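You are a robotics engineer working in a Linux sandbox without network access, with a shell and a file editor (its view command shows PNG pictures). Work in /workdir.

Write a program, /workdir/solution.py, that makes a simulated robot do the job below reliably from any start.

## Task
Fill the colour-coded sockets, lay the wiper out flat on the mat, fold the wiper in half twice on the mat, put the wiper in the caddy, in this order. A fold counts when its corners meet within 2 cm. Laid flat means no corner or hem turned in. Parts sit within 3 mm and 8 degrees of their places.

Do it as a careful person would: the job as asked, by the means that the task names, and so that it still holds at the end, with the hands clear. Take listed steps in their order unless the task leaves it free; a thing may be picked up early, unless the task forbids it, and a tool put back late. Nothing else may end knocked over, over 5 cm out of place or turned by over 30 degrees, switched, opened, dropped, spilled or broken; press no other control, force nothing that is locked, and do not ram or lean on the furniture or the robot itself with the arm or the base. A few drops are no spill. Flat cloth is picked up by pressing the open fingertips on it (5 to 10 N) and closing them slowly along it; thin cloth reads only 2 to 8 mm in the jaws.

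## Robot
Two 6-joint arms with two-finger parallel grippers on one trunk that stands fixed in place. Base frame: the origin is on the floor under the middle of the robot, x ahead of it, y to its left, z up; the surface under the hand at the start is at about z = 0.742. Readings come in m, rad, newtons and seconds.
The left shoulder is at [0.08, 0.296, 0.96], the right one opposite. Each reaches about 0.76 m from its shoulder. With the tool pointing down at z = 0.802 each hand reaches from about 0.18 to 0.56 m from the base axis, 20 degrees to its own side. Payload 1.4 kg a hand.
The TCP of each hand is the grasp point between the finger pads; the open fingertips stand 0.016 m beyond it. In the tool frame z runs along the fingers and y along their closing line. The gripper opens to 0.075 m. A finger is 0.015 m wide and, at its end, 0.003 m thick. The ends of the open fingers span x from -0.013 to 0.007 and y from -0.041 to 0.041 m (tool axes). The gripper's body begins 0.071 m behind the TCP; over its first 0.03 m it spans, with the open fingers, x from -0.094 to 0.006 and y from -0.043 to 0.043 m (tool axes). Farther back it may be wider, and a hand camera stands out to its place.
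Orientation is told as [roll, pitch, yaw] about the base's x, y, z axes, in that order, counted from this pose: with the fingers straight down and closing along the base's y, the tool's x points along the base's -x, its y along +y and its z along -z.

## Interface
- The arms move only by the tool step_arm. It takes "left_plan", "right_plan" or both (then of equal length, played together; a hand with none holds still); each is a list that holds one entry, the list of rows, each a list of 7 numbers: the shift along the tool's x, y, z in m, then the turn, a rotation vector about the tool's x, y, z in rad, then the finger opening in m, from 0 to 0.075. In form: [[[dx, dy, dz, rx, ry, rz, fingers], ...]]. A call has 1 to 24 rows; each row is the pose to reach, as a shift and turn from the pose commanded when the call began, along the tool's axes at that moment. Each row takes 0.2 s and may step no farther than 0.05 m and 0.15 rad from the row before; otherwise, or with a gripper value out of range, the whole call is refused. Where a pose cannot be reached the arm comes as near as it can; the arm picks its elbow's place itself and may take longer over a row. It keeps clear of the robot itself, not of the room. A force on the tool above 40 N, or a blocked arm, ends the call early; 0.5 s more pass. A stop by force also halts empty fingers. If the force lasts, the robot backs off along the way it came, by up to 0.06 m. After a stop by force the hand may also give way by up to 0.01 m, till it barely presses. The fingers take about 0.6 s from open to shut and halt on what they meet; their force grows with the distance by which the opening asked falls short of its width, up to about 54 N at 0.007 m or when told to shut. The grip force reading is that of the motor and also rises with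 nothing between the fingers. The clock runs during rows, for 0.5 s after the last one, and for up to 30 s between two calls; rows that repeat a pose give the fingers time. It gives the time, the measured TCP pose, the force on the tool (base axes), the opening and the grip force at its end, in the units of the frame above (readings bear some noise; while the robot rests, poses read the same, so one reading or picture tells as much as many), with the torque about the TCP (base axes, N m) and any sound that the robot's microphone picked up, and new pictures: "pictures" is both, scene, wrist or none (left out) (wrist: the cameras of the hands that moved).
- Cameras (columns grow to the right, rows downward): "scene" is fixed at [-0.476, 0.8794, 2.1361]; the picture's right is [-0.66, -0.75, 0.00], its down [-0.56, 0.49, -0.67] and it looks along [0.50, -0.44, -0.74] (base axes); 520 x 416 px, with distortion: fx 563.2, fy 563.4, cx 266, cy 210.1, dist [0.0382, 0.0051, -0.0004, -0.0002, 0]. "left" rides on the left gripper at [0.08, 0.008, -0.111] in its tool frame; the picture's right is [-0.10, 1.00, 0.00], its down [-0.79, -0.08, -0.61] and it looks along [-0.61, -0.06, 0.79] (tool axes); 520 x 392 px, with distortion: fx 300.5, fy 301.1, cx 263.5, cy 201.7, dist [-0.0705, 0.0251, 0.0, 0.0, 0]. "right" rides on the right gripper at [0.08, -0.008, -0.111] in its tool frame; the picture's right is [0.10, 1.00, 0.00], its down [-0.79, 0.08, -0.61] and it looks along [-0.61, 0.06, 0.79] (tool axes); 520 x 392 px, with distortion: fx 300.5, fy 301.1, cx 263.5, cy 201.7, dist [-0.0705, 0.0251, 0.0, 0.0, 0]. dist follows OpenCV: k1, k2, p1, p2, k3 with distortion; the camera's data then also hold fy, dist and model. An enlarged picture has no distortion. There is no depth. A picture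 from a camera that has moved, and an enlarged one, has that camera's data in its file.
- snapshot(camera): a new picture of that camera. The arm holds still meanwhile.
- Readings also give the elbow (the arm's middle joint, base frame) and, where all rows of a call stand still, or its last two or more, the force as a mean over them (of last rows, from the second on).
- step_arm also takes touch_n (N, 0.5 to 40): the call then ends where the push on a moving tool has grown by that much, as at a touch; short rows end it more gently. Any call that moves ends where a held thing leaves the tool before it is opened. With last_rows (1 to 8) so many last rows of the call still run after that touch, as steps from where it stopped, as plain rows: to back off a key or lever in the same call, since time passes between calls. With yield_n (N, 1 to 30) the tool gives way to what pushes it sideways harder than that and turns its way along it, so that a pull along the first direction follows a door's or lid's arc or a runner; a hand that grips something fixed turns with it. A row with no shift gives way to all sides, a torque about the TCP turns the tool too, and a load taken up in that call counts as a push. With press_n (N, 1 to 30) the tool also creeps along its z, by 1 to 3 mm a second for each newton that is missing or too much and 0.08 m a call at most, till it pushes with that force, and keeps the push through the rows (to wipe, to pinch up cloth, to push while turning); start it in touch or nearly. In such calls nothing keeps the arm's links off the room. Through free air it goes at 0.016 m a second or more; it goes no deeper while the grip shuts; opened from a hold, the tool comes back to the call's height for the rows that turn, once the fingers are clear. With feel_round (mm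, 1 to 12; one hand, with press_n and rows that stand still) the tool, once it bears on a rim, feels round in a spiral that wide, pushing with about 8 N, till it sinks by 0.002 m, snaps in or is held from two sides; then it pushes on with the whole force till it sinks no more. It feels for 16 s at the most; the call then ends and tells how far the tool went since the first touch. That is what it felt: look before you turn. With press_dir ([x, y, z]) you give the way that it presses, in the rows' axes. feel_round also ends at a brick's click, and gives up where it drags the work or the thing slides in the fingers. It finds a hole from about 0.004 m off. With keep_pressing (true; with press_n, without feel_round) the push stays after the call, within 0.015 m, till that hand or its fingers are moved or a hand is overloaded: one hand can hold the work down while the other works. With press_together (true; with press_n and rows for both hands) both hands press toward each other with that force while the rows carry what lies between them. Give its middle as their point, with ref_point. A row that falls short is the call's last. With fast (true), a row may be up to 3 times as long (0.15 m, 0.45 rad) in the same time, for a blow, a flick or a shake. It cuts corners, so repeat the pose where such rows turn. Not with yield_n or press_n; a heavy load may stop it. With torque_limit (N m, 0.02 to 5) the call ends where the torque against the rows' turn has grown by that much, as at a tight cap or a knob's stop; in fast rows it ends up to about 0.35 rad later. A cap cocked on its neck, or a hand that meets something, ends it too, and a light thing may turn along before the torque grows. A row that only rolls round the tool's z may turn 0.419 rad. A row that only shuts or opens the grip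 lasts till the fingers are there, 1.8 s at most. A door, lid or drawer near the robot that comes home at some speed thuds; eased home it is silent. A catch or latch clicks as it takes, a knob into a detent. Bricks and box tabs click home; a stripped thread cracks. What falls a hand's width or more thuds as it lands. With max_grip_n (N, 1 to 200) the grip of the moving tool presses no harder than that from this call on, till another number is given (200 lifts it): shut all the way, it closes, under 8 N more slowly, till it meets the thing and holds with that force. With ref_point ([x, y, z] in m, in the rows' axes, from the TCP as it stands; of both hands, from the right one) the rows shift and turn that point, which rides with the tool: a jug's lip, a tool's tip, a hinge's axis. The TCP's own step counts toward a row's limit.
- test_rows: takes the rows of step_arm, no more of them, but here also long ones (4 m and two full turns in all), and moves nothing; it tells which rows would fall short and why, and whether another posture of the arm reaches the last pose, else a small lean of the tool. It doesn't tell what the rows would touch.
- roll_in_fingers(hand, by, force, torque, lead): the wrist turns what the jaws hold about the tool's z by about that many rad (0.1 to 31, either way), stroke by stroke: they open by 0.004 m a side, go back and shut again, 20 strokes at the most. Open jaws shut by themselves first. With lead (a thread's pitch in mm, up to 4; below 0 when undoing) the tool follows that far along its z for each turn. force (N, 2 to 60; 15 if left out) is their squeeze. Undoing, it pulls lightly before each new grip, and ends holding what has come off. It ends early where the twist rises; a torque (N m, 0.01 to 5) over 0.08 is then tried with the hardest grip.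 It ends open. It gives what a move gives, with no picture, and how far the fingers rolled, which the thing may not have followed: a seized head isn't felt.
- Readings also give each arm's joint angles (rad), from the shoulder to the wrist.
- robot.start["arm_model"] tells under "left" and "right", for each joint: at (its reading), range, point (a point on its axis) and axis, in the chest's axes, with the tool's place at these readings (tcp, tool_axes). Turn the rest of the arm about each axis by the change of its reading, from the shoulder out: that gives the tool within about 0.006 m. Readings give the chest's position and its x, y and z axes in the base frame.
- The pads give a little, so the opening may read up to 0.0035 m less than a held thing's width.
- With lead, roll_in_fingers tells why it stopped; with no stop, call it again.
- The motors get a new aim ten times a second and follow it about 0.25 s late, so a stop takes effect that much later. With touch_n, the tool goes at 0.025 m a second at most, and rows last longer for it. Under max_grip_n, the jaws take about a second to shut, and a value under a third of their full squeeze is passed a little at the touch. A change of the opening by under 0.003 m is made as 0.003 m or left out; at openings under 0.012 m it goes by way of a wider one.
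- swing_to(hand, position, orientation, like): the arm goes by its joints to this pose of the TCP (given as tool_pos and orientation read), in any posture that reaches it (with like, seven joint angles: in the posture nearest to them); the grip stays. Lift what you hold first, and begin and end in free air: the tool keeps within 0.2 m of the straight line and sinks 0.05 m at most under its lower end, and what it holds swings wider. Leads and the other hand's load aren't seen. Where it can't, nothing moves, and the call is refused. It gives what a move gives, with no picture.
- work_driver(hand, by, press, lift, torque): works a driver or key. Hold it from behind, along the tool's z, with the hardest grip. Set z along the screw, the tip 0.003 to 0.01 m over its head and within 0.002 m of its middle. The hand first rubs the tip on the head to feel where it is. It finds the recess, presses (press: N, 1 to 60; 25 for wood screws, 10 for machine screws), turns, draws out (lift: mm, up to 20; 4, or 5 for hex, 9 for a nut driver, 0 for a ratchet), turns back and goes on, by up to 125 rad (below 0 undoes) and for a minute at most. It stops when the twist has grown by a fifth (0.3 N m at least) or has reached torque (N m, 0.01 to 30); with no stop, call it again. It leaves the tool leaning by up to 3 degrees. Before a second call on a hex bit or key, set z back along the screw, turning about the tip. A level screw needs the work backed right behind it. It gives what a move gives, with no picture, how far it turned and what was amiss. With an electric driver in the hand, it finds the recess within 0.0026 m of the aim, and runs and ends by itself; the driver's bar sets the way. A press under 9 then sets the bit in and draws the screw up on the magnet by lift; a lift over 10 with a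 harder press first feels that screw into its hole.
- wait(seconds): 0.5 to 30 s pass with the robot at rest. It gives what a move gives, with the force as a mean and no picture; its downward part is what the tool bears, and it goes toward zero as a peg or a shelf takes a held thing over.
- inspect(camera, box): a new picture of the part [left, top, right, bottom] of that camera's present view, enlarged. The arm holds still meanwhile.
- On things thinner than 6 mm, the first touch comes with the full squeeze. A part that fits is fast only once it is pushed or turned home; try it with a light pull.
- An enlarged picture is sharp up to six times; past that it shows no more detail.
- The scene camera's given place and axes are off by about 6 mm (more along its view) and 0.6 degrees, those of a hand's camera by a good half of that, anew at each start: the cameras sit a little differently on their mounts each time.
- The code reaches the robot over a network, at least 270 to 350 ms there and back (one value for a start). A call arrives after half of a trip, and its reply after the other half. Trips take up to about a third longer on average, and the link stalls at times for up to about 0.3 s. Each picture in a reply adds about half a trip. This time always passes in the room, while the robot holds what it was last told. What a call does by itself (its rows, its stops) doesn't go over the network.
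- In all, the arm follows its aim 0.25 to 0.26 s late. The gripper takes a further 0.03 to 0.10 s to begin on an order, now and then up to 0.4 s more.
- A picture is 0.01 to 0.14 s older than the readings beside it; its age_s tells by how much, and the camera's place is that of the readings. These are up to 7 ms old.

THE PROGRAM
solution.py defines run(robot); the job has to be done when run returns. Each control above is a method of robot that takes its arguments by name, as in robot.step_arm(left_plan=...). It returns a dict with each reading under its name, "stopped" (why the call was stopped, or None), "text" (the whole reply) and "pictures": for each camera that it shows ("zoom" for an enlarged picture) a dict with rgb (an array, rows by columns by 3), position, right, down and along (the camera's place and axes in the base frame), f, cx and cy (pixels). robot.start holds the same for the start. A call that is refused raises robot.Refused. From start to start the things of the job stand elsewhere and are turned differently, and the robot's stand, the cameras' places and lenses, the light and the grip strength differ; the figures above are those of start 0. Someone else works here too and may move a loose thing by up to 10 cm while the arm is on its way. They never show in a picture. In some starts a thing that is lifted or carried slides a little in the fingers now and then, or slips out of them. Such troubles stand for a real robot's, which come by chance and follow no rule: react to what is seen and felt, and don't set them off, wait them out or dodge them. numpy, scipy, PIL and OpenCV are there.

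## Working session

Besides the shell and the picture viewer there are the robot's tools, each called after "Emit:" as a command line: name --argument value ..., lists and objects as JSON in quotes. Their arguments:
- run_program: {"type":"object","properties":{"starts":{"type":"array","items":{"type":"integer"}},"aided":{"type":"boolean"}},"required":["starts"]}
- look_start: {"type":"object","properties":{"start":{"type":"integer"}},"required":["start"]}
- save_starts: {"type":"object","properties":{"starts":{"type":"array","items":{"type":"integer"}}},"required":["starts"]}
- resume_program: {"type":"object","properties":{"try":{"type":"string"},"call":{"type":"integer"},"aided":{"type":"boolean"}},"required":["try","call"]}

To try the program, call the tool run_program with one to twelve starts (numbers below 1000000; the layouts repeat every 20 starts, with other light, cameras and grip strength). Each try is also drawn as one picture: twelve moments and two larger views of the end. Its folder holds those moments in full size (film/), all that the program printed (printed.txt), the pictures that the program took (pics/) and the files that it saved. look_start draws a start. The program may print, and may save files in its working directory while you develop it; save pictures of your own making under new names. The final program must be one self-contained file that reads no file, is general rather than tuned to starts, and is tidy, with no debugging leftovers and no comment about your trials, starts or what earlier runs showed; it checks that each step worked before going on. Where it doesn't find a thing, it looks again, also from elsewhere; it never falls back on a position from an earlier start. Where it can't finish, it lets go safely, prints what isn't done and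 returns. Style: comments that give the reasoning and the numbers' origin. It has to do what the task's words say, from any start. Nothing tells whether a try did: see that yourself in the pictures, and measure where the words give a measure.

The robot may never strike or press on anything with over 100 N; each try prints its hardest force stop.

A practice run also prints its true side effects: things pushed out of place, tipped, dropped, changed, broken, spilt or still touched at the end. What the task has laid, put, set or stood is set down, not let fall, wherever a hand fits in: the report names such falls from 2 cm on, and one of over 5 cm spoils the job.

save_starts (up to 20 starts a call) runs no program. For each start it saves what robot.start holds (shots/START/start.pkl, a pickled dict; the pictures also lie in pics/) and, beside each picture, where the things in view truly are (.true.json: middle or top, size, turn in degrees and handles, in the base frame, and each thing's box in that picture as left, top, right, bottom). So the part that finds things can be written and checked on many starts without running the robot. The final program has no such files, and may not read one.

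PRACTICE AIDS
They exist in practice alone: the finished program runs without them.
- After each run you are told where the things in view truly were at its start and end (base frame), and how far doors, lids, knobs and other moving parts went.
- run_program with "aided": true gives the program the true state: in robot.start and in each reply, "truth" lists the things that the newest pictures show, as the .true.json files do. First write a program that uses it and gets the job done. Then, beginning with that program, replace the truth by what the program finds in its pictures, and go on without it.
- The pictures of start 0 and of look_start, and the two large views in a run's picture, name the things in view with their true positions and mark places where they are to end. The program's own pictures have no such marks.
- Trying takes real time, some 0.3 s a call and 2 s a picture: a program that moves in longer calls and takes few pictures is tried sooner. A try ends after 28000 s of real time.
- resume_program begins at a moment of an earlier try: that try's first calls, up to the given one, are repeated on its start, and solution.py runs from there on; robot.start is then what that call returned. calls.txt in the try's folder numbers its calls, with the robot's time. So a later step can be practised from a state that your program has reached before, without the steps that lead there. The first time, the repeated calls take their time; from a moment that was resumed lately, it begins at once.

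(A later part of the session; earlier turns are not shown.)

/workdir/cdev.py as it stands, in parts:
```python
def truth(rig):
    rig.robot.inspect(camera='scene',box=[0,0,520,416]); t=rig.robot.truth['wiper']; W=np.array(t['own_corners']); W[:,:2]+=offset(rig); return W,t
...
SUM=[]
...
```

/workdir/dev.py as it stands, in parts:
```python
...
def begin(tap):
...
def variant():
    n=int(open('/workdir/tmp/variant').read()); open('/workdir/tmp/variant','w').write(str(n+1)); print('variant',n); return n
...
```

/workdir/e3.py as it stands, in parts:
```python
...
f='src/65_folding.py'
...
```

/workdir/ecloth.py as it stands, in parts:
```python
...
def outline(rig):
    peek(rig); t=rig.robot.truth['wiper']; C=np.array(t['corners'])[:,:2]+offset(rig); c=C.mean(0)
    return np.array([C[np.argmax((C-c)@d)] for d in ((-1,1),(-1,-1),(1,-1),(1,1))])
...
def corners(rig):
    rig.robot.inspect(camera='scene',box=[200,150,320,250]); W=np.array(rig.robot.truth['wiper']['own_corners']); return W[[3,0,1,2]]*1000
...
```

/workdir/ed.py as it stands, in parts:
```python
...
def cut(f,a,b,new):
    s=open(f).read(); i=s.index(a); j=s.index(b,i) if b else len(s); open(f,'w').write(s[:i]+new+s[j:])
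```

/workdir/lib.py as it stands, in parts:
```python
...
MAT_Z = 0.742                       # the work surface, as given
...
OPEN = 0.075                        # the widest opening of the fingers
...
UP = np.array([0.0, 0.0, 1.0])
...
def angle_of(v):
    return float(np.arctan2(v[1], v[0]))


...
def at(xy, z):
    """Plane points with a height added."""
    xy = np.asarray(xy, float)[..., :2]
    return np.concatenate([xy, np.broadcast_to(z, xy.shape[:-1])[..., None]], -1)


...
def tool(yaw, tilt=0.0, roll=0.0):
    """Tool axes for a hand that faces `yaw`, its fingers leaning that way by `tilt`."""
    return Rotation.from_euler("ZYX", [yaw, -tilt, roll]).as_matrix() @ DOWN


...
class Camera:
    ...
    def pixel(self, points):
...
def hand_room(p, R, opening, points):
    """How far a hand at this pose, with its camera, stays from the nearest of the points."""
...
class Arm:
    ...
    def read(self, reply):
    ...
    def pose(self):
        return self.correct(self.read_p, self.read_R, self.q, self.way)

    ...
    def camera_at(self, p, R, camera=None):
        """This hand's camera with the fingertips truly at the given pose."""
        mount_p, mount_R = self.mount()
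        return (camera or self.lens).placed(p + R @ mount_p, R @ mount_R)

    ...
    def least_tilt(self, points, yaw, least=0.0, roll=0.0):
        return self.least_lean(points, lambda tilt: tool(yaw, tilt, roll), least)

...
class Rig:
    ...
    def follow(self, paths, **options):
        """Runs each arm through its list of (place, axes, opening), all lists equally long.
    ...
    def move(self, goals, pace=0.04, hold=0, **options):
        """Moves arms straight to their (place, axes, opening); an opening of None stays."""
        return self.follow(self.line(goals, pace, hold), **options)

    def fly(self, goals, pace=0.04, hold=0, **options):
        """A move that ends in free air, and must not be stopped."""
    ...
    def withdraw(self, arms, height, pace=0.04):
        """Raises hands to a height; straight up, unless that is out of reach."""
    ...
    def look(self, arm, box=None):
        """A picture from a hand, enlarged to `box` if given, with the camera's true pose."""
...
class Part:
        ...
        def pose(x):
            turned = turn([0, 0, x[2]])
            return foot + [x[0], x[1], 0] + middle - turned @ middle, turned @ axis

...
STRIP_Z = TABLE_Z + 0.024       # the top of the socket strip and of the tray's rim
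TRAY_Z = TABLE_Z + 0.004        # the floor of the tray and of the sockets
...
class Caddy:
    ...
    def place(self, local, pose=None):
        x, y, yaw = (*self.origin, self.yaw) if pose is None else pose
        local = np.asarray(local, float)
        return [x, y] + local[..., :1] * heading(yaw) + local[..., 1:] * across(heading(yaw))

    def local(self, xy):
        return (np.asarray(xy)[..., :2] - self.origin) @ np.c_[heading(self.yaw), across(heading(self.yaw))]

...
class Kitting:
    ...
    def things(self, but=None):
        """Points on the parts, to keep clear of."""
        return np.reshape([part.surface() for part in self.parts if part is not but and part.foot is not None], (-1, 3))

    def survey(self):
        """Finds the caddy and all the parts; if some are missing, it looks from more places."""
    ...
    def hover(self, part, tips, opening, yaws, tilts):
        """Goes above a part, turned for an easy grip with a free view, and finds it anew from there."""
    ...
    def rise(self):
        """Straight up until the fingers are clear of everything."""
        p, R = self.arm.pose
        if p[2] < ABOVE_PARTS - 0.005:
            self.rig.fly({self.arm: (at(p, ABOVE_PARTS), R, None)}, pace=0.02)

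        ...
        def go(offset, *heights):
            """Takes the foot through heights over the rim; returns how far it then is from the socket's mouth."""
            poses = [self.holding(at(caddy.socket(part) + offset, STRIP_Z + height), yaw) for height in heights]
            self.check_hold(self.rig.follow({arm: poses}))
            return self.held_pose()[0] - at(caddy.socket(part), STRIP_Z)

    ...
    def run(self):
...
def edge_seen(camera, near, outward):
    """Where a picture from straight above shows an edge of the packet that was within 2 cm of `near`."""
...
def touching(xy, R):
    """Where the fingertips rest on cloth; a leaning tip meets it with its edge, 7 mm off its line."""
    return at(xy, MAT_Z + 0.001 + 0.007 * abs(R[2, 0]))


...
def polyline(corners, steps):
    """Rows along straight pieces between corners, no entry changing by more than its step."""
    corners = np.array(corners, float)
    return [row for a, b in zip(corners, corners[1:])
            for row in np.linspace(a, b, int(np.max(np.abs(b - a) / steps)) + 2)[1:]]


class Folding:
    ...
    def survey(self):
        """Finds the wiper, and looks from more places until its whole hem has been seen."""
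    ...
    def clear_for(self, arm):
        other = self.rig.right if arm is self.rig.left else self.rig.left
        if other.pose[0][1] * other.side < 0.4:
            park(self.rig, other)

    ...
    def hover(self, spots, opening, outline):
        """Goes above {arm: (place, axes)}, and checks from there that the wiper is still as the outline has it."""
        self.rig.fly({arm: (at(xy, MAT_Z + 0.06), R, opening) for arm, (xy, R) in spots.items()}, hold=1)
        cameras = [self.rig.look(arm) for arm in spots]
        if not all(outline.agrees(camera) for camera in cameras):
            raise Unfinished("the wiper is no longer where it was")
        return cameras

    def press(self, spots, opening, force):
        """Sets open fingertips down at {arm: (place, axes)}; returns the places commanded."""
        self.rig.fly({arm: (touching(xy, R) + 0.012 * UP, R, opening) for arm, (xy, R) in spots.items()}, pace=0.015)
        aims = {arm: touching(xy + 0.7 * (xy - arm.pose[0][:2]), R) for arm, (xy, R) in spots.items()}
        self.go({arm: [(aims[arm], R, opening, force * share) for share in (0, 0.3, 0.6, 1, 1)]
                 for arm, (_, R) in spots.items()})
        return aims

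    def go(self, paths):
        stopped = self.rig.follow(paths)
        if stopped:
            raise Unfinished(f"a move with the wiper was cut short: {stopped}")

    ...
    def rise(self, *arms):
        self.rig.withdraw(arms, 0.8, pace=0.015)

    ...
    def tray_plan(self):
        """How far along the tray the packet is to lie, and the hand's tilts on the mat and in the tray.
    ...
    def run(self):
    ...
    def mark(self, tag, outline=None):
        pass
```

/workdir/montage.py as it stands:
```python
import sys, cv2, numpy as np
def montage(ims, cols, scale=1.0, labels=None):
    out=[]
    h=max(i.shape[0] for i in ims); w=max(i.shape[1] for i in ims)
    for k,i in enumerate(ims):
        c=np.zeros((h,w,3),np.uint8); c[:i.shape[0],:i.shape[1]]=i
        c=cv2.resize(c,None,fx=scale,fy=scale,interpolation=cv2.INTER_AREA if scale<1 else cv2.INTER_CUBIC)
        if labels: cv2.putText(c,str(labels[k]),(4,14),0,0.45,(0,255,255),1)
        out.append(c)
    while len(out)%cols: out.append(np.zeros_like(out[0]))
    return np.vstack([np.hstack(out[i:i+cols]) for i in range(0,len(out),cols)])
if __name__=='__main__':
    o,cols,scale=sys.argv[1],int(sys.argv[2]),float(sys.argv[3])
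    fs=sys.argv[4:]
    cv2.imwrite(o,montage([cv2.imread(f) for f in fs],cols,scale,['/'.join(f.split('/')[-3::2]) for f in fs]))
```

```bash
cd /workdir && cat src/10_geometry.py src/30_mat.py | sed -n 1,260p; cat mk.sh dev.py cdev.py c2.py x4.py
```

```text
import copy

import cv2
import numpy as np
from scipy import ndimage
from scipy.optimize import least_squares
from scipy.spatial.transform import Rotation

# ---------------------------------------------------------------------------------------------
# Geometry and cameras
# ---------------------------------------------------------------------------------------------

MAT_Z = 0.742                       # the work surface, as given
TABLE_Z = MAT_Z - 0.002             # the mat is 2 mm thick
OPEN = 0.075                        # the widest opening of the fingers
TIP = np.array([0.0, 0.0, 0.016])   # the fingertips in the tool frame; all poses below are theirs
DOWN = np.diag([-1.0, 1.0, -1.0])   # the tool's axes at roll = pitch = yaw = 0
UP = np.array([0.0, 0.0, 1.0])


class Unfinished(Exception):
    """A step can't be done; the text says why."""


def turn(rotvec):
    return Rotation.from_rotvec(rotvec).as_matrix()


def rotvec(matrix):
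    return Rotation.from_matrix(matrix).as_rotvec()


def unit(v):
    v = np.asarray(v, float)
    return v / np.linalg.norm(v, axis=-1, keepdims=True)


def dist(a, b):
    return np.linalg.norm(np.asarray(a, float) - b, axis=-1)


def wrap(value, period=2 * np.pi):
    return (value + period / 2) % period - period / 2


def heading(angle):
    return np.array([np.cos(angle), np.sin(angle)])


def angle_of(v):
    return float(np.arctan2(v[1], v[0]))


def across(v):
    """The plane vector a quarter turn to the left of v."""
    return np.stack([-v[..., 1], v[..., 0]], -1)


def turned(v, angle):
    """Plane vectors turned to the left by angles."""
    return np.cos(angle)[..., None] * v + np.sin(angle)[..., None] * across(v)


def at(xy, z):
    """Plane points with a height added."""
    xy = np.asarray(xy, float)[..., :2]
    return np.concatenate([xy, np.broadcast_to(z, xy.shape[:-1])[..., None]], -1)


def orthonormal(matrix):
    u, _, vt = np.linalg.svd(matrix)
    return u @ vt


def tool(yaw, tilt=0.0, roll=0.0):
    """Tool axes for a hand that faces `yaw`, its fingers leaning that way by `tilt`."""
    return Rotation.from_euler("ZYX", [yaw, -tilt, roll]).as_matrix() @ DOWN


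def between(a, b, share):
    """The pose (place, axes) that share of the way from pose a to pose b."""
    return a[0] + share * (b[0] - a[0]), a[1] @ turn(share * rotvec(a[1].T @ b[1]))


class Camera:
    """A picture together with the pose and lens that took it."""

    def __init__(self, picture):
        self.rgb = picture["rgb"]
        self.p = np.array(picture["position"], float)
        self.R = orthonormal(np.stack([picture["right"], picture["down"], picture["along"]], 1))
        self.f = picture["f"]
        self.K = np.array([[self.f, 0, picture["cx"]], [0, picture.get("fy", self.f), picture["cy"]], [0, 0, 1.0]])
        self.lens = np.array(picture.get("dist", np.zeros(5)), float)
        self.clear = np.ones(self.rgb.shape[:2], bool)      # the pixels that the robot doesn't hide

    def placed(self, p, R):
        other = copy.copy(self)
        other.p, other.R = p, R
        return other

    def nudged(self, step):
        """Shifted by step[:3] and turned by step[3:] about its own place, in base axes."""
        return self.placed(self.p + step[:3], turn(step[3:6]) @ self.R)

    def pixel(self, points):
        q = (np.asarray(points, float) - self.p) @ self.R
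        depth = np.maximum(q[..., 2], 1e-4)
        x, y = q[..., 0] / depth, q[..., 1] / depth
        r2 = np.minimum(x * x + y * y, 3.0)     # the lens polynomial means nothing far outside
        k1, k2, p1, p2, k3 = self.lens
        gain = 1 + r2 * (k1 + r2 * (k2 + r2 * k3))
        xd = x * gain + 2 * p1 * x * y + p2 * (r2 + 2 * x * x)
        yd = y * gain + p1 * (r2 + 2 * y * y) + 2 * p2 * x * y
        return np.stack([self.K[0, 0] * xd + self.K[0, 2], self.K[1, 1] * yd + self.K[1, 2]], -1)

    def ray(self, pixels):
        pixels = np.asarray(pixels, float)
        flat = cv2.undistortPoints(pixels.reshape(-1, 1, 2), self.K, self.lens).reshape(pixels.shape)
        return at(flat, 1.0) @ self.R.T

    def on_plane(self, pixels, z):
        d = self.ray(pixels)
        return (self.p + d * ((z - self.p[2]) / np.minimum(d[..., 2], -1e-3))[..., None])[..., :2]

    def inside(self, pixels, margin=2):
        height, width = self.rgb.shape[:2]
        return ((pixels >= margin) & (pixels <= [width - 1 - margin, height - 1 - margin])).all(-1)

    def sample(self, image, points):
        """Values of an image of this camera where the points appear (0 outside it)."""
        return sample(image, self.pixel(points))


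def sample(image, pixels):
    pixels = np.clip(pixels, -10, 1e4)
    rows = [pixels[..., 1], pixels[..., 0]]
    image = np.asarray(image, np.float32)
    if image.ndim == 2:
        return ndimage.map_coordinates(image, rows, order=1)
    return np.stack([ndimage.map_coordinates(image[..., c], rows, order=1) for c in range(image.shape[2])], -1)


def smooth(image, sigma):
    return cv2.GaussianBlur(np.asarray(image, np.float32), (0, 0), sigma)


def disc(radius):
    return cv2.getStructuringElement(cv2.MORPH_ELLIPSE, (2 * radius + 1, 2 * radius + 1))


def opened(mask, radius):
    return cv2.morphologyEx(mask.astype(np.uint8), cv2.MORPH_OPEN, disc(radius)) > 0


def grown(mask, radius):
    return cv2.dilate(mask.astype(np.uint8), disc(radius)) > 0


def plane_grid(centre, half, step):
    """Plane points round a centre; the first index runs along x, the second along y."""
    axes = [c + np.arange(-h, h + step / 2, step) for c, h in zip(centre, np.broadcast_to(half, 2))]
    return np.stack(np.meshgrid(*axes, indexing="ij"), -1)


# ---------------------------------------------------------------------------------------------
# The mat: its printed grid is the ruler by which both arms are calibrated
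# ---------------------------------------------------------------------------------------------

MAT_HALF = np.array([0.235, 0.21])      # 9 by 8 cells and a border of 1 cm
CELL = 0.05
GRID_PHASE = np.array([CELL / 2, 0.0])  # with 9 cells along x, the middle lies between two lines


def mat_colour(rgb, strict=1.15):
    red, green, blue = np.moveaxis(np.asarray(rgb, np.float32), -1, 0)
    return (green > strict * red + 3) & (blue > (0.5 + strict / 2) * red + 3) & (green > 0.8 * blue)


def table_colour(rgb):
    red, green, blue = np.moveaxis(np.asarray(rgb, np.float32), -1, 0)
    return (red > 1.1 * blue) & (green > 1.03 * blue) & (green > 0.7 * red) & (red > 0.95 * green) & (red > 80)


def grid_line_pixels(rgb):
    """Sub-pixel points on the mat's thin bright lines, and the lines' directions there."""
    grey = smooth(rgb[..., :2].mean(-1), 1.2)
    gx, gy = cv2.Sobel(grey, -1, 1, 0) / 8, cv2.Sobel(grey, -1, 0, 1) / 8
    xx, yy, xy = (cv2.Sobel(grey, -1, *order) / 4 for order in ((2, 0), (0, 2), (1, 1)))
    bend = (xx + yy) / 2 - np.hypot((xx - yy) / 2, xy)          # strongly negative across a bright line
    normal = 0.5 * np.arctan2(2 * xy, xx - yy) + np.pi / 2
    nx, ny = np.cos(normal), np.sin(normal)
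    crest = -(gx * nx + gy * ny) / np.minimum(bend, -1e-3)
    good = ~grown(~mat_colour(cv2.medianBlur(rgb, 11)), 1) & (bend < -1.2)
    good &= np.maximum(np.abs(crest * nx), np.abs(crest * ny)) < 0.55
    good[:3] = good[-3:] = good[:, :3] = good[:, -3:] = False
    v, u = np.nonzero(good)
    return np.stack([u + (crest * nx)[good], v + (crest * ny)[good]], 1), np.stack([-ny[good], nx[good]], 1)


def fit_grid(camera, middle):
    """The camera as the grid shows it, given the mat's middle; None if too little grid is seen.

    The grid repeats, so the place returned is the fitting one nearest to the camera's given place.
    """
    pixels, tangents = grid_line_pixels(camera.rgb)
    if len(pixels) < 400:
        return None
    rays = unit(camera.ray(pixels))
    normals = unit(np.cross(rays, camera.ray(pixels + tangents)))
    fixed = (np.abs(normals[:, 0]) < np.abs(normals[:, 1])).astype(int)    # the coordinate a line holds fixed

    # The turn first: each straight piece spans a plane with the camera that must hold the x or y axis.
    usable = np.abs(normals[:, :2]).min(1) < 0.3
    cells = np.round(pixels).astype(int)
    planes, runs, weights, straight = [], [], [], np.zeros(len(pixels), bool)
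    for axis in (0, 1):
        chosen = np.nonzero(usable & (fixed == axis))[0]
        mask = np.zeros(camera.rgb.shape[:2], np.uint8)
        mask[cells[chosen, 1], cells[chosen, 0]] = 1
        pieces = cv2.connectedComponents(mask)[1][cells[chosen, 1], cells[chosen, 0]]
        for piece in np.nonzero(np.bincount(pieces) >= 12)[0]:
            members = chosen[pieces == piece]
            _, spread, vt = np.linalg.svd(rays[members], full_matrices=False)
            if spread[2] / np.sqrt(len(members)) < 0.5 / camera.f:
                planes.append(vt[2])
                runs.append(1 - axis)
                weights.append(min(len(members), 50) / 30)
                straight[members] = True
    if min(runs.count(0), runs.count(1)) < 6:
        return None
    planes, w = np.array(planes), np.zeros(3)
    for scale in (0.05, 0.01):
        w = least_squares(lambda w: (planes @ turn(w).T)[np.arange(len(runs)), runs] * weights, w,
                          loss="cauchy", f_scale=scale).x

    # Then the height at which the lines fall 5 cm apart, and their phase.
    keep = straight & ((rays @ turn(w).T)[:, 2] < -0.3)
    pixels, tangents, rays, fixed = pixels[keep], tangents[keep], rays[keep], fixed[keep]
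    each = np.arange(len(rays))

    def slope(w, rays):
        d = rays @ turn(w).T
        return (d[:, :2] / -d[:, 2:])[each, fixed]

    s = slope(w, rays)
    heights = camera.p[2] - MAT_Z + np.arange(-0.025, 0.025, 0.001)
    waves = np.exp(2j * np.pi * heights[:, None] * s / CELL) / (1 + s * s)
    sums = np.stack([waves[:, fixed == axis].sum(1) for axis in (0, 1)], 1)
    best = np.abs(sums).sum(1).argmax()
    origin = middle + GRID_PHASE
    shift = wrap(origin - np.angle(sums[best]) / (2 * np.pi) * CELL - camera.p[:2], CELL)
    step = np.r_[shift, MAT_Z + heights[best] - camera.p[2], w]

    # Last, all six together, on distances in pixels.
    per_pixel = heights[best] * np.abs(slope(w, camera.ray(pixels + across(tangents))) - s) + 1e-5

    def misfit(step):
        p = camera.p + step[:3]
        return wrap((p[:2] - origin)[fixed] + (p[2] - MAT_Z) * slope(step[3:], rays), CELL) / per_pixel
#!/bin/bash
# mk.sh exp.py... -> solution.py with the dev harness ; lib.py for offline use
cat src/[1-8]*.py > lib.py
cat lib.py dev.py "$@" > solution.py
python3 -m py_compile solution.py


# ======================= DEV =======================
import pickle, time as _time, traceback, glob, os
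np.set_printoptions(linewidth=200, suppress=True, precision=4)
class Tap:
    def __init__(s, robot): s._r=robot; s.start=robot.start; s.Refused=robot.Refused; s.log=[('start',{},robot.start)]; s.truth={}; s._t(robot.start); s.base=0
    def _t(s,o):
        for t in o.get('truth',[]) or []: s.truth[t['name']+('_top' if 'top' in t else '')]=t
    def __getattr__(s,n):
        def f(**k):
            o=getattr(s._r,n)(**k); s.log.append((n,k,o)); s._t(o); return o
        return f
def _key(o): return np.r_[o['time_s']*0.01,o['left_joint angles'],o['right_joint angles']]
def checkpoint(rig,tag):
    r=rig.robot; o=r.wait(seconds=0.5); rig.robot=None
    n=r.base+len(r.log)-1
    blob=pickle.dumps((rig,r.start,r.truth,n,tag)); rig.robot=r
    f='/workdir/tmp/states/%d_%d'%(_time.time()*1000,os.getpid())
    open(f+'.pkl','wb').write(blob); np.save(f+'.npy',_key(o)); open('trace.txt','a').write(f'CP {tag} {n}\n')
def _rebind():
    import sys,types
    m=sys.modules.get(Rig.__module__)
    if m is None or getattr(m,'Rig',None) is not Rig:
        m=types.ModuleType(Rig.__module__); m.__dict__.update(globals()); sys.modules[Rig.__module__]=m
def begin(tap):
    _rebind()
    if tap.start['time_s']<0.01:
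        rig=Rig(tap); rig.tag='start'; return rig
    k=_key(tap.start); fs=sorted(glob.glob('/workdir/tmp/states/*.npy'))[::-1]
    d=[np.abs(np.load(f)-k).max() for f in fs]; f=fs[int(np.argmin(d))]
    now=tap.start; exact=min(d)<0.002
    if not exact:
        sp=tap._r.snapshot(camera='scene')['pictures']['scene']['position']
        for f in fs:
            rig,start,truth,n,tag=pickle.load(open(f[:-4]+'.pkl','rb'))
            if dist(rig.scene.p,sp)<1e-3: break
        else: raise SystemExit('no state')
        print('loose state',tag)
    rig,start,truth,n,tag=pickle.load(open(f[:-4]+'.pkl','rb'))
    tap.start=start; tap.truth={**truth,**tap.truth}; tap.base=n; rig.robot=tap; rig.tag=tag if exact else 'loose'
    for a in rig.arms:
        a.read(now); a.anchored=exact
        if not exact: a.command=a.read_p,a.read_R; a.gap=a.width
    return rig
def variant():
    n=int(open('/workdir/tmp/variant').read()); open('/workdir/tmp/variant','w').write(str(n+1)); print('variant',n); return n
def offset(rig): return rig.mat-np.array(rig.robot.truth['mat_top']['top'][:2])
def peek(rig,c=None,half=0.3):
    c=at(rig.mat+[-0.05,0],0.75) if c is None else c; p=rig.scene; u,v=p.pixel(c); w=p.f*half/((c-p.p)@p.R[:,2])
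    rig.robot.inspect(camera='scene',box=[int(max(u-w,0)),int(max(v-0.8*w,0)),int(min(u+w,520)),int(min(v+0.8*w,416))])
    t=rig.robot.truth.get('wiper')
    if t: return np.array(t['own_corners'])[:,:2]+offset(rig)
def tell(rig,tag,c=None,half=0.3):
    W=peek(rig,c,half); t=rig.robot.truth['wiper']; z=np.array(t['own_corners'])[:,2]-MAT_Z
    print(tag,np.round(np.c_[W,z]*1000).astype(int).tolist(),'top',round((t['top_z']-MAT_Z)*1000),t['lies_open'],'sides',np.round(dist(W,np.roll(W,1,0))*1000).astype(int),'gaps',[round(a.width*1000,1) for a in rig.arms])
    return W
_CAMS=[]; _look=Rig.look
def _spy(rig,arm,box=None):
    c=_look(rig,arm,box); r=rig.robot
    _CAMS.append(dict(cam=dict(c.__dict__),arm=arm.name,pose=arm.pose,width=arm.width,mount=arm.mount(),mat=rig.mat,truth=dict(r.truth),n=r.base+len(r.log)-1,note=getattr(rig,'note',''),zoom=box is not None)); return c
Rig.look=_spy
def run(robot):
    tap=Tap(robot)
    try: experiment(tap)
    except Exception: traceback.print_exc(limit=-3)
    finally: pickle.dump([(n,k,{a:b for a,b in o.items() if a!='pictures'}) for n,k,o in tap.log],open('log.pkl','wb')); pickle.dump(_CAMS,open('cams.pkl','wb'))
def truth(rig):
    rig.robot.inspect(camera='scene',box=[0,0,520,416]); t=rig.robot.truth['wiper']; W=np.array(t['own_corners']); W[:,:2]+=offset(rig); return W,t
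def now(rig): return max(o.get('time_s',0) for _,_,o in rig.robot.log)
def rep(rig,tag,o=None):
    W,t=truth(rig); s=f"{rig.robot.base+len(rig.robot.log)-1} {tag} t{now(rig):.0f} "+str(np.round((W-[0,0,MAT_Z])*1000).astype(int).tolist()).replace(' ','')+f" top{(t['top_z']-MAT_Z)*1e3:.0f} w{rig.left.width*1e3:.1f},{rig.right.width*1e3:.1f}"
    if o is not None:
        f,m=o.flaw(); s+=f" | size{(o.size*1e3).round().astype(int)} flaw{f*1e3:.0f} {(m*1e3).round().astype(int)} err{(dist(W[:,None,:2],o.corners).min(1)*1e3).round().astype(int)} uns{len(o.unseen)} folds{o.folds()}"
    open('trace.txt','a').write(s+'\n')
    if VERBOSE: print(s)
    return W
SUM=[]
LAST=[np.zeros((3,3))]
def _mark(self,tag,o=None):
    W=rep(self.rig,tag,o); d=np.sort(dist(W[:,None],W).ravel())*1e3; top=(self.rig.robot.truth['wiper']['top_z']-MAT_Z)*1e3
    if o is not None:
        k=o.folds(); s=f'F{top:.0f}' if k==0 else f'S{d[6]:.0f}' if k==1 else f'P{d[-1]:.0f}' if k==2 else '?'
        if k==2:
            D=np.c_[(W[[2,3,0],:2]-W[1,:2])@np.c_[-o.left,o.ahead],W[[2,3,0],2]-W[1,2]]*1e3
            if np.abs(D-LAST[0]).max()>2.5: LAST[0]=D; s+='('+'|'.join(','.join(f'{v:.0f}' for v in r) for r in D)+')'
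        SUM.append(s)
    elif tag in('pinched','scooped'): SUM.append(str(self.widths).replace(' ',''))
    elif tag[:3]=='in ': SUM.append(tag)
    if SNAPS and o is None: snaps(self.rig)
Folding.mark=_mark
def snaps(rig):
    for a in rig.arms: rig.look(a)
VERBOSE=1; SNAPS=0
Outline.z=PACKET_Z
VERBOSE=0
def startno(): return int(os.getcwd().split('start')[-1])
_adv=Folding.advance
def _advance(self):
    checkpoint(self.rig,'wiper'); return _adv(self)
Folding.advance=_advance
def experiment(tap):
    rig=begin(tap); r,l=rig.right,rig.left; tag=rig.tag
    try:
        if tag=='start': calibrate(rig); checkpoint(rig,'cal'); tag='cal'
        if tag=='cal':
            K=rig.kit=Kitting(rig); K.run(); park(rig,l); rig.fold=Folding(rig,K)
        P.update(VAR[startno()//20%len(VAR)]); rig.fold.run(); park(rig,l,r)
    except SystemExit as e: print(e)
    finally: print(*SUM)
VAR=[dict()]
def tipzoom(rig,arm,half=60):
    u,v=arm.camera_at(np.zeros(3),np.eye(3)).pixel(np.zeros(3)); return rig.look(arm,[u-half,v-0.85*half,u+half,v+0.65*half])
_pinch=Folding.pinch
def slowpinch(self, spots, opening, force, shift=(0, 0), least=0.0012):
    aims = self.press(spots, opening, force); arm=self.rig.left; R=spots[arm][1]
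    tipzoom(self.rig,arm)
    for gap in np.linspace(opening,0,5)[1:]:
        self.rig.follow({arm:[(aims[arm]+at(shift,0)*(1-gap/opening),R,gap,force)]*2}); tipzoom(self.rig,arm); print(arm.pose[0],arm.width,rotvec(arm.pose[1]@DOWN))
    rep(self.rig,'end'); raise SystemExit('x')
def experiment(tap):
    rig=begin(tap); Folding.pinch=slowpinch
    try: rig.fold.run()
    except SystemExit: print(*SUM)
```

```bash
cd /workdir && cat ed.py t13.py && cat > x5.py <<'EOF'
def tipzoom(rig,arm,half=60):
    u,v=arm.camera_at(np.zeros(3),np.eye(3)).pixel(np.zeros(3)); return rig.look(arm,[u-half,v-0.85*half,u+half,v+0.65*half])
V={}
def put_away(self, outline):
    rig, arm, caddy = self.rig, self.rig.left, self.kitting.caddy
    along, first, last = self.tray_plan()
    pin=V['pin']*1e-3; prof=[(g*1e-3,r) for g,r in V['prof']]; F=V.get('F',6)
    left, yaw = outline.left, angle_of(outline.ahead)
    fold = outline.corners[[0, 3]].mean(0)
    first = max(arm.least_tilt([at(fold - 0.015 * left, MAT_Z + z) for z in (0, 0.06)], yaw, max(first,V.get('tilt',0)), r) for _,r in prof)
    opening,roll=prof[0]; R = tool(yaw, first, roll)
    self.clear_for(arm)
    camera, = self.hover({arm: (fold, tool(yaw,first))}, opening, outline)
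    start = edge_seen(camera, fold, left) - pin * left
    def off(gap,roll): return at(gap/2*np.cos(roll)*left,-gap/2*np.sin(roll))
    rig.fly({arm:(at(start,MAT_Z+0.035)+off(opening,roll),R,opening)})
    aim=self.press({arm:(start+off(opening,roll)[:2],R)},opening,F)[arm]-at(off(opening,roll),0)
    W0=truth(rig)[0]
    if V.get('slow'):
        for gap,r in prof[:1]+polyline(prof,[0.0045,0.1]):
            rig.follow({arm:[(aim+at(off(gap,r),0),tool(yaw,first,r),gap,F)]*2}); tipzoom(rig,arm); print(round(gap*1e3),(arm.pose[0][2]*1e3-742).round(1),round(arm.width*1e3,1),end='; ')
    else:
        rows=prof[:1]+polyline(prof,[0.003,0.05])+prof[-1:]*3
        st=rig.follow({arm:[(aim+at(off(gap,r),0),tool(yaw,first,r),gap,F) for gap,r in rows]})
        if st: print(st)
    print('tilt',round(first,2),'w',round(arm.width*1e3,1),end=' ')
    self.go({arm:[(aim,tool(yaw,first,prof[-1][1]),0,f) for f in (F/2,0)]})
    tipzoom(rig,arm)
    if arm.width<0.0012: raise SystemExit('miss')
    def clear(p, R, gap):
        while hand_room(p, R, gap, self.kitting.things()) < 0.008:
            p = p + 0.002 * UP
        return p, R, gap
    r=prof[-1][1]
    way = [(*start, MAT_Z + 0.008, yaw, first,r), (*(start + 0.015 * left), MAT_Z + 0.02, yaw, first,r)] + [
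        (*caddy.place([along, aside]), z, caddy.yaw, tilt,0) for aside, z, tilt in (
            (-0.135, STRIP_Z + 0.014, first), (-0.05, STRIP_Z + 0.014, last), (0.07 - pin, TRAY_Z + 0.01, last))]
    self.go({arm: [clear(row[:3], tool(*row[3:]), 0) for row in polyline(way, [0.012, 0.012, 0.01, 0.05, 0.05,0.05])]})
    print('w',round(arm.width*1e3,1),end=' '); tipzoom(rig,arm)
    p, R = at(caddy.place([along, 0.088 - pin]), TRAY_Z + 0.01), tool(caddy.yaw, last)
    rig.move({arm: clear(p, R, 0.036)}, pace=0.006, hold=2)
    self.rise(arm)
    self.place = caddy.place([along, 0])
    o=self.survey(); self.mark('seen',o); print('local',(caddy.local(o.corners)*1e3).round().astype(int).tolist())
    raise SystemExit('')
def experiment(tap):
    rig=begin(tap); Folding.put_away=put_away
    V.update(eval(open('/workdir/tmp/vars').read())[variant()]); print(V)
    try: rig.fold.run()
    except SystemExit as e: print(e,*SUM)
EOF
cat > tmp/vars <<'EOF'
[dict(pin=12,prof=[(24,-.22),(0,-.22)]),
dict(pin=14,prof=[(24,-.2),(12,-.35),(8,-.1),(0,0)]),
dict(pin=20,prof=[(32,-.15),(0,-.15)]),
dict(pin=14,prof=[(24,-.2),(12,-.35),(0,-.55)]),
]
EOF
echo 0 > tmp/variant; ./mk.sh cdev.py x5.py
```

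```text
def sub(f,a,b,n=1):
    s=open(f).read(); assert a in s,(f,a); open(f,'w').write(s.replace(a,b,n))
def cut(f,a,b,new):
    s=open(f).read(); i=s.index(a); j=s.index(b,i) if b else len(s); open(f,'w').write(s[:i]+new+s[j:])
from off import *
from montage import montage
r=sys.argv[1]; a,b=int(sys.argv[2]),int(sys.argv[3]); C=[c for c in cams(r) if a<=c.d['n']<=b]
if len(sys.argv)>6: C=[c for c in C if c.d['zoom']==bool(int(sys.argv[6]))]
cv2.imwrite('tmp/a.png',montage([np.ascontiguousarray(c.rgb[...,::-1]) for c in C],int(sys.argv[4]),float(sys.argv[5]),[f"{c.d['n']} w{c.d['width']*1000:.1f}" for c in C]))
```

Emit:
resume_program --try "103_start11" --call 351 --aided true

```text
start 11: the program ran to its end; ended at 589 s after 16 calls; force stops 0; side effects: shift cloth is still touched; picture: runs/105_start11/film.png
truly, at the start (base frame, m): oil dropper middle [0.296, 0.458, 0.782], turned 135.0 degrees; tip brush middle [0.296, 0.29, 0.776], turned 40.0 degrees; green gauge middle [0.285, 0.353, 0.773], turned -71.0 degrees; red gauge middle [0.377, 0.485, 0.773], turned -61.0 degrees; wax stick middle [0.456, 0.438, 0.771], turned -56.0 degrees; wiper middle [0.389, -0.453, 0.741], its own corners [[0.229, -0.315, 0.742], [0.217, -0.582, 0.74], [0.554, -0.597, 0.741], [0.561, -0.319, 0.741]], 99% lying open; mat top [0.47, -0.07, 0.742], turned -90.0 degrees; caddy top [0.538, 0.275, 0.744], turned -90.0 degrees; caddy middle [0.51, 0.275, 0.752], turned -90.0 degrees
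truly, at the end (base frame, m): oil dropper middle [0.377, 0.355, 0.786], turned 163.0 degrees; tip brush middle [0.379, 0.314, 0.78], turned 67.0 degrees; green gauge middle [0.378, 0.275, 0.776], turned -85.0 degrees; red gauge middle [0.378, 0.234, 0.776], turned -31.0 degrees; wax stick middle [0.378, 0.194, 0.774], turned -61.0 degrees; wiper middle [0.52, 0.025, 0.745], its own corners [[0.6, -0.032, 0.753], [0.602, -0.038, 0.743], [0.603, -0.041, 0.745], [0.6, -0.042, 0.753]], 27% lying open; mat top [0.47, -0.07, 0.742], turned -90.0 degrees; caddy top [0.538, 0.275, 0.744], turned -90.0 degrees; caddy middle [0.51, 0.275, 0.752], turned -90.0 degrees; leaflet middle [0.819, 0.01, 0.873], turned -90.0 degrees
variant 0
{'pin': 12, 'prof': [(24, -0.22), (0, -0.22)]}
356 seen t568 [[595,-35,13],[598,-36,1],[600,-39,3],[596,-41,10]] top15 w75.0,75.0 | size[169 138] flaw4 [3 4 2 1] err[5 4 3 2] uns0 folds2
tilt 0.08 w 0.0 miss P12(3,2,2|5,-2,9|-1,-3,12)
```

Emit:
resume_program --try "103_start11" --call 351 --aided true

```text
start 11: the program ran to its end; ended at 588 s after 15 calls; force stops 0; side effects: shift cloth is still touched; picture: runs/106_start11/film.png
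truly, at the start (base frame, m): oil dropper middle [0.296, 0.458, 0.782], turned 135.0 degrees; tip brush middle [0.296, 0.29, 0.776], turned 40.0 degrees; green gauge middle [0.285, 0.353, 0.773], turned -71.0 degrees; red gauge middle [0.377, 0.485, 0.773], turned -61.0 degrees; wax stick middle [0.456, 0.438, 0.771], turned -56.0 degrees; wiper middle [0.389, -0.453, 0.741], its own corners [[0.229, -0.315, 0.742], [0.217, -0.582, 0.74], [0.554, -0.597, 0.741], [0.561, -0.319, 0.741]], 99% lying open; mat top [0.47, -0.07, 0.742], turned -90.0 degrees; caddy top [0.538, 0.275, 0.744], turned -90.0 degrees; caddy middle [0.51, 0.275, 0.752], turned -90.0 degrees
truly, at the end (base frame, m): oil dropper middle [0.377, 0.355, 0.786], turned 163.0 degrees; tip brush middle [0.379, 0.314, 0.78], turned 67.0 degrees; green gauge middle [0.378, 0.275, 0.776], turned -85.0 degrees; red gauge middle [0.378, 0.234, 0.776], turned -31.0 degrees; wax stick middle [0.378, 0.194, 0.774], turned -61.0 degrees; wiper middle [0.52, 0.025, 0.745], its own corners [[0.6, -0.031, 0.753], [0.602, -0.038, 0.743], [0.603, -0.041, 0.745], [0.6, -0.041, 0.753]], 27% lying open; mat top [0.47, -0.07, 0.742], turned -90.0 degrees; caddy top [0.538, 0.275, 0.744], turned -90.0 degrees; caddy middle [0.51, 0.275, 0.752], turned -90.0 degrees; leaflet middle [0.819, 0.01, 0.873], turned -90.0 degrees
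variant 1
{'pin': 14, 'prof': [(24, -0.2), (12, -0.35), (8, -0.1), (0, 0)]}
356 seen t568 [[595,-35,13],[598,-36,1],[600,-39,3],[596,-41,10]] top15 w75.0,75.0 | size[169 138] flaw4 [3 4 2 1] err[5 4 3 2] uns0 folds2
tilt 0.15 w 0.0 miss P12(3,2,2|5,-2,9|-1,-3,12)
```

Emit:
resume_program --try "103_start11" --call 351 --aided true

```text
start 11: the program ran to its end; ended at 603 s after 23 calls; force stops 0; side effects: none; picture: runs/107_start11/film.png
truly, at the start (base frame, m): oil dropper middle [0.296, 0.458, 0.782], turned 135.0 degrees; tip brush middle [0.296, 0.29, 0.776], turned 40.0 degrees; green gauge middle [0.285, 0.353, 0.773], turned -71.0 degrees; red gauge middle [0.377, 0.485, 0.773], turned -61.0 degrees; wax stick middle [0.456, 0.438, 0.771], turned -56.0 degrees; wiper middle [0.389, -0.453, 0.741], its own corners [[0.229, -0.315, 0.742], [0.217, -0.582, 0.74], [0.554, -0.597, 0.741], [0.561, -0.319, 0.741]], 99% lying open; mat top [0.47, -0.07, 0.742], turned -90.0 degrees; caddy top [0.538, 0.275, 0.744], turned -90.0 degrees; caddy middle [0.51, 0.275, 0.752], turned -90.0 degrees
truly, at the end (base frame, m): oil dropper middle [0.377, 0.355, 0.786], turned 163.0 degrees; tip brush middle [0.379, 0.314, 0.78], turned 67.0 degrees; green gauge middle [0.378, 0.275, 0.776], turned -85.0 degrees; red gauge middle [0.378, 0.234, 0.776], turned -31.0 degrees; wax stick middle [0.378, 0.194, 0.774], turned -61.0 degrees; wiper middle [0.52, 0.254, 0.748], its own corners [[0.611, 0.218, 0.75], [0.6, 0.184, 0.745], [0.601, 0.181, 0.746], [0.595, 0.182, 0.757]], 28% lying open; mat top [0.47, -0.07, 0.742], turned -90.0 degrees; caddy top [0.538, 0.275, 0.744], turned -90.0 degrees; caddy middle [0.51, 0.275, 0.752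], turned -90.0 degrees
variant 2
{'pin': 20, 'prof': [(32, -0.15), (0, -0.15)]}
356 seen t568 [[595,-35,13],[598,-36,1],[600,-39,3],[596,-41,10]] top15 w75.0,75.0 | size[169 138] flaw5 [5 4 3 3] err[5 4 4 1] uns0 folds2
tilt 0.08 w 1.8 w 1.8 374 seen t601 [[608,220,8],[597,186,3],[598,183,4],[592,184,15]] top19 w75.0,75.0 | size[172 146] flaw8 [2 4 7 7] err[41  9  7 13] uns0 folds2
local [[58, 43], [54, -92], [229, -96], [226, 61]]
 P12(3,2,2|5,-2,9|-1,-3,12) P40(3,1,1|2,-5,12|-34,12,5)
```

Emit:
resume_program --try "103_start11" --call 351 --aided true

```text
start 11: the program ran to its end; ended at 589 s after 16 calls; force stops 0; side effects: shift cloth is still touched; picture: runs/108_start11/film.png
truly, at the start (base frame, m): oil dropper middle [0.296, 0.458, 0.782], turned 135.0 degrees; tip brush middle [0.296, 0.29, 0.776], turned 40.0 degrees; green gauge middle [0.285, 0.353, 0.773], turned -71.0 degrees; red gauge middle [0.377, 0.485, 0.773], turned -61.0 degrees; wax stick middle [0.456, 0.438, 0.771], turned -56.0 degrees; wiper middle [0.389, -0.453, 0.741], its own corners [[0.229, -0.315, 0.742], [0.217, -0.582, 0.74], [0.554, -0.597, 0.741], [0.561, -0.319, 0.741]], 99% lying open; mat top [0.47, -0.07, 0.742], turned -90.0 degrees; caddy top [0.538, 0.275, 0.744], turned -90.0 degrees; caddy middle [0.51, 0.275, 0.752], turned -90.0 degrees
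truly, at the end (base frame, m): oil dropper middle [0.377, 0.355, 0.786], turned 163.0 degrees; tip brush middle [0.379, 0.314, 0.78], turned 67.0 degrees; green gauge middle [0.378, 0.275, 0.776], turned -85.0 degrees; red gauge middle [0.378, 0.234, 0.776], turned -31.0 degrees; wax stick middle [0.378, 0.194, 0.774], turned -61.0 degrees; wiper middle [0.52, 0.021, 0.745], its own corners [[0.6, -0.036, 0.753], [0.602, -0.042, 0.743], [0.604, -0.045, 0.745], [0.6, -0.045, 0.753]], 27% lying open; mat top [0.47, -0.07, 0.742], turned -90.0 degrees; caddy top [0.538, 0.275, 0.744], turned -90.0 degrees; caddy middle [0.51, 0.275, 0.752], turned -90.0 degrees; leaflet middle [0.819, 0.01, 0.873], turned -90.0 degrees
variant 3
{'pin': 14, 'prof': [(24, -0.2), (12, -0.35), (0, -0.55)]}
356 seen t568 [[595,-35,13],[598,-36,1],[600,-39,3],[596,-41,10]] top15 w75.0,75.0 | size[169 138] flaw4 [3 4 2 1] err[5 4 3 2] uns0 folds2
tilt 0.08 w 0.0 miss P12(3,2,2|5,-2,9|-1,-3,12)
```

```bash
cd /workdir && cat > x6.py <<'EOF'
def experiment(tap):
    rig=begin(tap); f=rig.fold; o=f.survey(); arm=rig.right
    print(o.corners)
    # right hand looks along the fold from the near end
    c=o.corners[0]
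    for back,z,tilt in ((0.02,0.012,0.95),):
        R=tool(0.45,0.3); rig.fly({arm:(at(c-[0.04,0.02],0.86),R,OPEN)})
        R=tool(0.15,tilt); rig.fly({arm:(at(c-[back,0.003],MAT_Z+z),R,OPEN)},hold=2)
        cam=rig.look(arm); u,v=cam.pixel(at(c-[0,0.015],MAT_Z+0.005)); rig.look(arm,[u-75,v-70,u+75,v+40])
    rig.withdraw([arm],0.86)
EOF
./mk.sh cdev.py x6.py
```

```text
(no output)
```

Emit:
resume_program --try "103_start11" --call 351 --aided true

```text
start 11: the program ran to its end; ended at 575 s after 9 calls; force stops 0; side effects: none; picture: runs/109_start11/film.png
truly, at the start (base frame, m): oil dropper middle [0.296, 0.458, 0.782], turned 135.0 degrees; tip brush middle [0.296, 0.29, 0.776], turned 40.0 degrees; green gauge middle [0.285, 0.353, 0.773], turned -71.0 degrees; red gauge middle [0.377, 0.485, 0.773], turned -61.0 degrees; wax stick middle [0.456, 0.438, 0.771], turned -56.0 degrees; wiper middle [0.389, -0.453, 0.741], its own corners [[0.229, -0.315, 0.742], [0.217, -0.582, 0.74], [0.554, -0.597, 0.741], [0.561, -0.319, 0.741]], 99% lying open; mat top [0.47, -0.07, 0.742], turned -90.0 degrees; caddy top [0.538, 0.275, 0.744], turned -90.0 degrees; caddy middle [0.51, 0.275, 0.752], turned -90.0 degrees
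truly, at the end (base frame, m): oil dropper middle [0.377, 0.355, 0.786], turned 163.0 degrees; tip brush middle [0.379, 0.314, 0.78], turned 67.0 degrees; green gauge middle [0.378, 0.275, 0.776], turned -85.0 degrees; red gauge middle [0.378, 0.234, 0.776], turned -31.0 degrees; wax stick middle [0.378, 0.194, 0.774], turned -61.0 degrees; wiper middle [0.519, 0.025, 0.746], its own corners [[0.598, -0.037, 0.755], [0.601, -0.038, 0.743], [0.603, -0.041, 0.745], [0.599, -0.043, 0.752]], 27% lying open; caddy top [0.538, 0.275, 0.744], turned -90.0 degrees; caddy middle [0.51, 0.275, 0.752], turned -90.0 degrees; leaflet middle [0.819, 0.01, 0.873], turned -90.0 degrees
[[ 0.4304  0.0966]
 [ 0.4301 -0.0387]
 [ 0.5966 -0.0395]
 [ 0.6021  0.101 ]]
```

```bash
cd /workdir && python3 t13.py 109_start11 355 370 2 1.2; python3 - <<'EOF'
import cv2,numpy as np,subprocess
a=cv2.imread('/workdir/tmp/a.png')
import os
os.system('cd /workdir; python3 t13.py 105_start11 357 370 2 1.2')
b=cv2.imread('/workdir/tmp/a.png'); print(a.shape,b.shape)
w=max(a.shape[1],b.shape[1]); pad=lambda i:np.pad(i,((0,0),(0,w-i.shape[1]),(0,0)))
cv2.imwrite('/workdir/tmp/a.png',np.vstack([pad(a),pad(b)]))
EOF
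```

```text
(940, 1248, 3) (470, 1248, 3)
```

View /workdir/tmp/a.png

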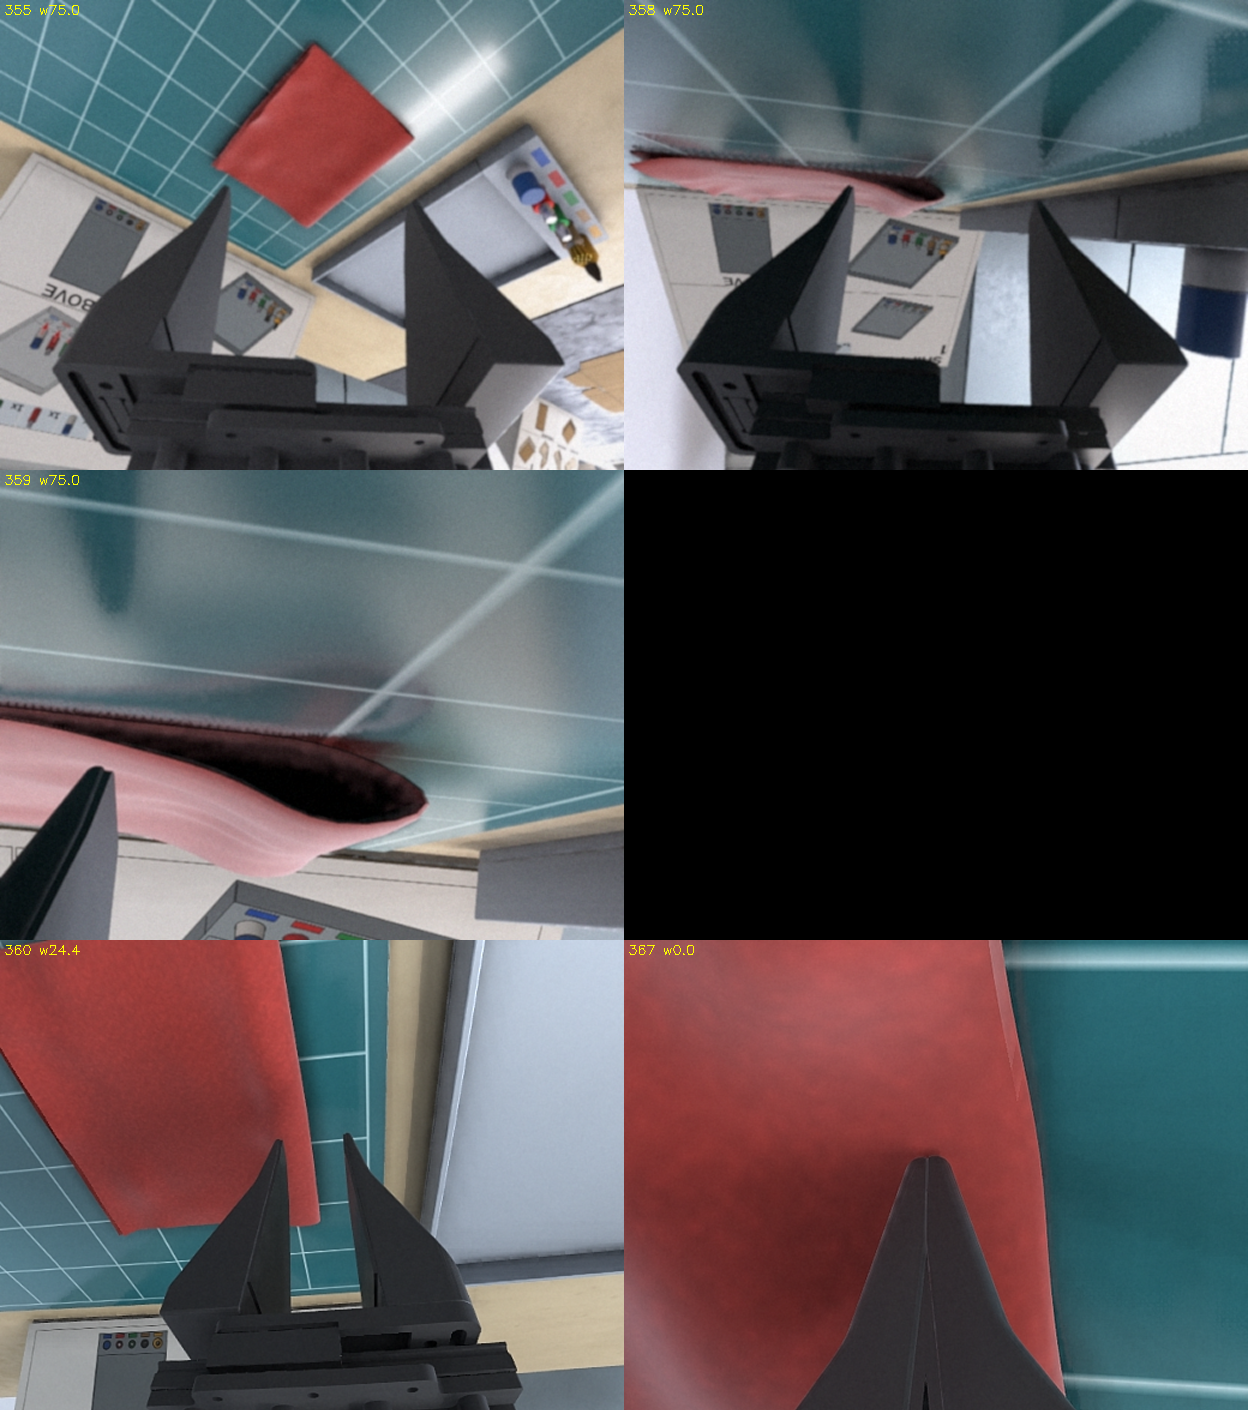

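```bash
cd /workdir && grep -n "_BOX\b.*=\|^TRAY_Z\|^STRIP_Z" src/50_parts.py; python3 - <<'EOF'
from ed import *
cut('x5.py',"def put_away","def experiment",'''def put_away(self, outline):
    rig, arm, caddy = self.rig, self.rig.left, self.kitting.caddy
    along, first, last = self.tray_plan()
    prof=[(g*1e-3,d*1e-3) for g,d in V['prof']]; F=V.get('F',2); roll=V['roll']; r2=V.get('r2',0); pin=prof[-1][1]
    left, yaw = outline.left, angle_of(outline.ahead)
    fold = outline.corners[[0, 3]].mean(0)
    first = arm.least_tilt([at(fold - 0.015 * left, MAT_Z + z) for z in (0, 0.06)], yaw, max(first,V.get('tilt',0)), roll)
    opening=prof[0][0]; R = tool(yaw, first, roll)
    self.clear_for(arm)
    camera, = self.hover({arm: (fold, tool(yaw,first))}, opening, outline)
    edge = edge_seen(camera, fold, left)
    def pose(gap,d): return touching(edge-d*left,R)-gap/2*R[:,1]+0.002*UP
    rig.fly({arm:(pose(*prof[0])+0.04*UP,R,opening)})
    rig.fly({arm:(pose(*prof[0])+0.012*UP,R,opening)},pace=0.015)
    lag=at(0.7*(pose(*prof[0])-arm.pose[0]),0)
    self.go({arm:[(pose(*prof[0])+lag,R,opening,F*k) for k in (0,0.5,1,1)]})
    if V.get('slow'):
        for gap,d in prof[:1]+polyline(prof,[0.007,0.008]):
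            rig.follow({arm:[(pose(gap,d)+lag,R,gap,F)]*2}); tipzoom(rig,arm); print(round(gap*1e3),((arm.pose[0]-pose(gap,d))*1e3).round(1),round(arm.width*1e3,1),end='; ')
    else:
        rows=prof[:1]+polyline(prof,[0.0045,0.004])+prof[-1:]*3
        st=rig.follow({arm:[(pose(gap,d)+lag,R,gap,F) for gap,d in rows]})
        if st: print(st)
    print('tilt',round(first,2),'w',round(arm.width*1e3,1),end=' ')
    tipzoom(rig,arm)
    if arm.width<0.0012: raise SystemExit('miss')
    start=edge-pin*left
    def clear(p, R, gap):
        while hand_room(p, R, gap, self.kitting.things()) < 0.008:
            p = p + 0.002 * UP
        return p, R, gap
    r=roll
    way = [(*start, MAT_Z + 0.008, yaw, first,r), (*(start + 0.015 * left), MAT_Z + 0.02, yaw, first,r)] + [
        (*caddy.place([along, aside]), z, caddy.yaw, tilt,r) for aside, z, tilt,r in (
            (-0.135, STRIP_Z + 0.014, first,r), (-0.05, STRIP_Z + 0.014, last,r2), (0.07 - pin, TRAY_Z + 0.01, last,r2))]
    self.go({arm: [clear(row[:3], tool(*row[3:]), 0) for row in polyline(way, [0.012, 0.012, 0.01, 0.05, 0.05,0.1])]})
    print('w',round(arm.width*1e3,1),end=' '); tipzoom(rig,arm)
    p, R = at(caddy.place([along, 0.088 - pin]), TRAY_Z + 0.012), tool(caddy.yaw, last,r2/2)
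    rig.move({arm: clear(p, R, 0.03)}, pace=0.006, hold=2); tipzoom(rig,arm)
    self.rise(arm)
    self.place = caddy.place([along, 0])
    o=self.survey(); self.mark('seen',o); print('local',(caddy.local(o.corners)*1e3).round().astype(int).tolist())
    raise SystemExit('')
''')
EOF
cat > tmp/vars <<'EOF'
[dict(roll=-.8,prof=[(28,-8),(28,8),(0,16)],slow=1),
dict(roll=-1.0,prof=[(28,-8),(28,12),(0,18)],r2=-.3),
]
EOF
echo 0 > tmp/variant; ./mk.sh cdev.py x5.py
```

```text
163:STRIP_Z = TABLE_Z + 0.024       # the top of the socket strip and of the tray's rim
164:TRAY_Z = TABLE_Z + 0.004        # the floor of the tray and of the sockets
168:CADDY_BOX = np.array([[-0.033, -0.108], [0.297, 0.108]])    # from the middle socket: along, across
169:TRAY_BOX = np.array([[0.031, -0.1], [0.289, 0.1]])
```

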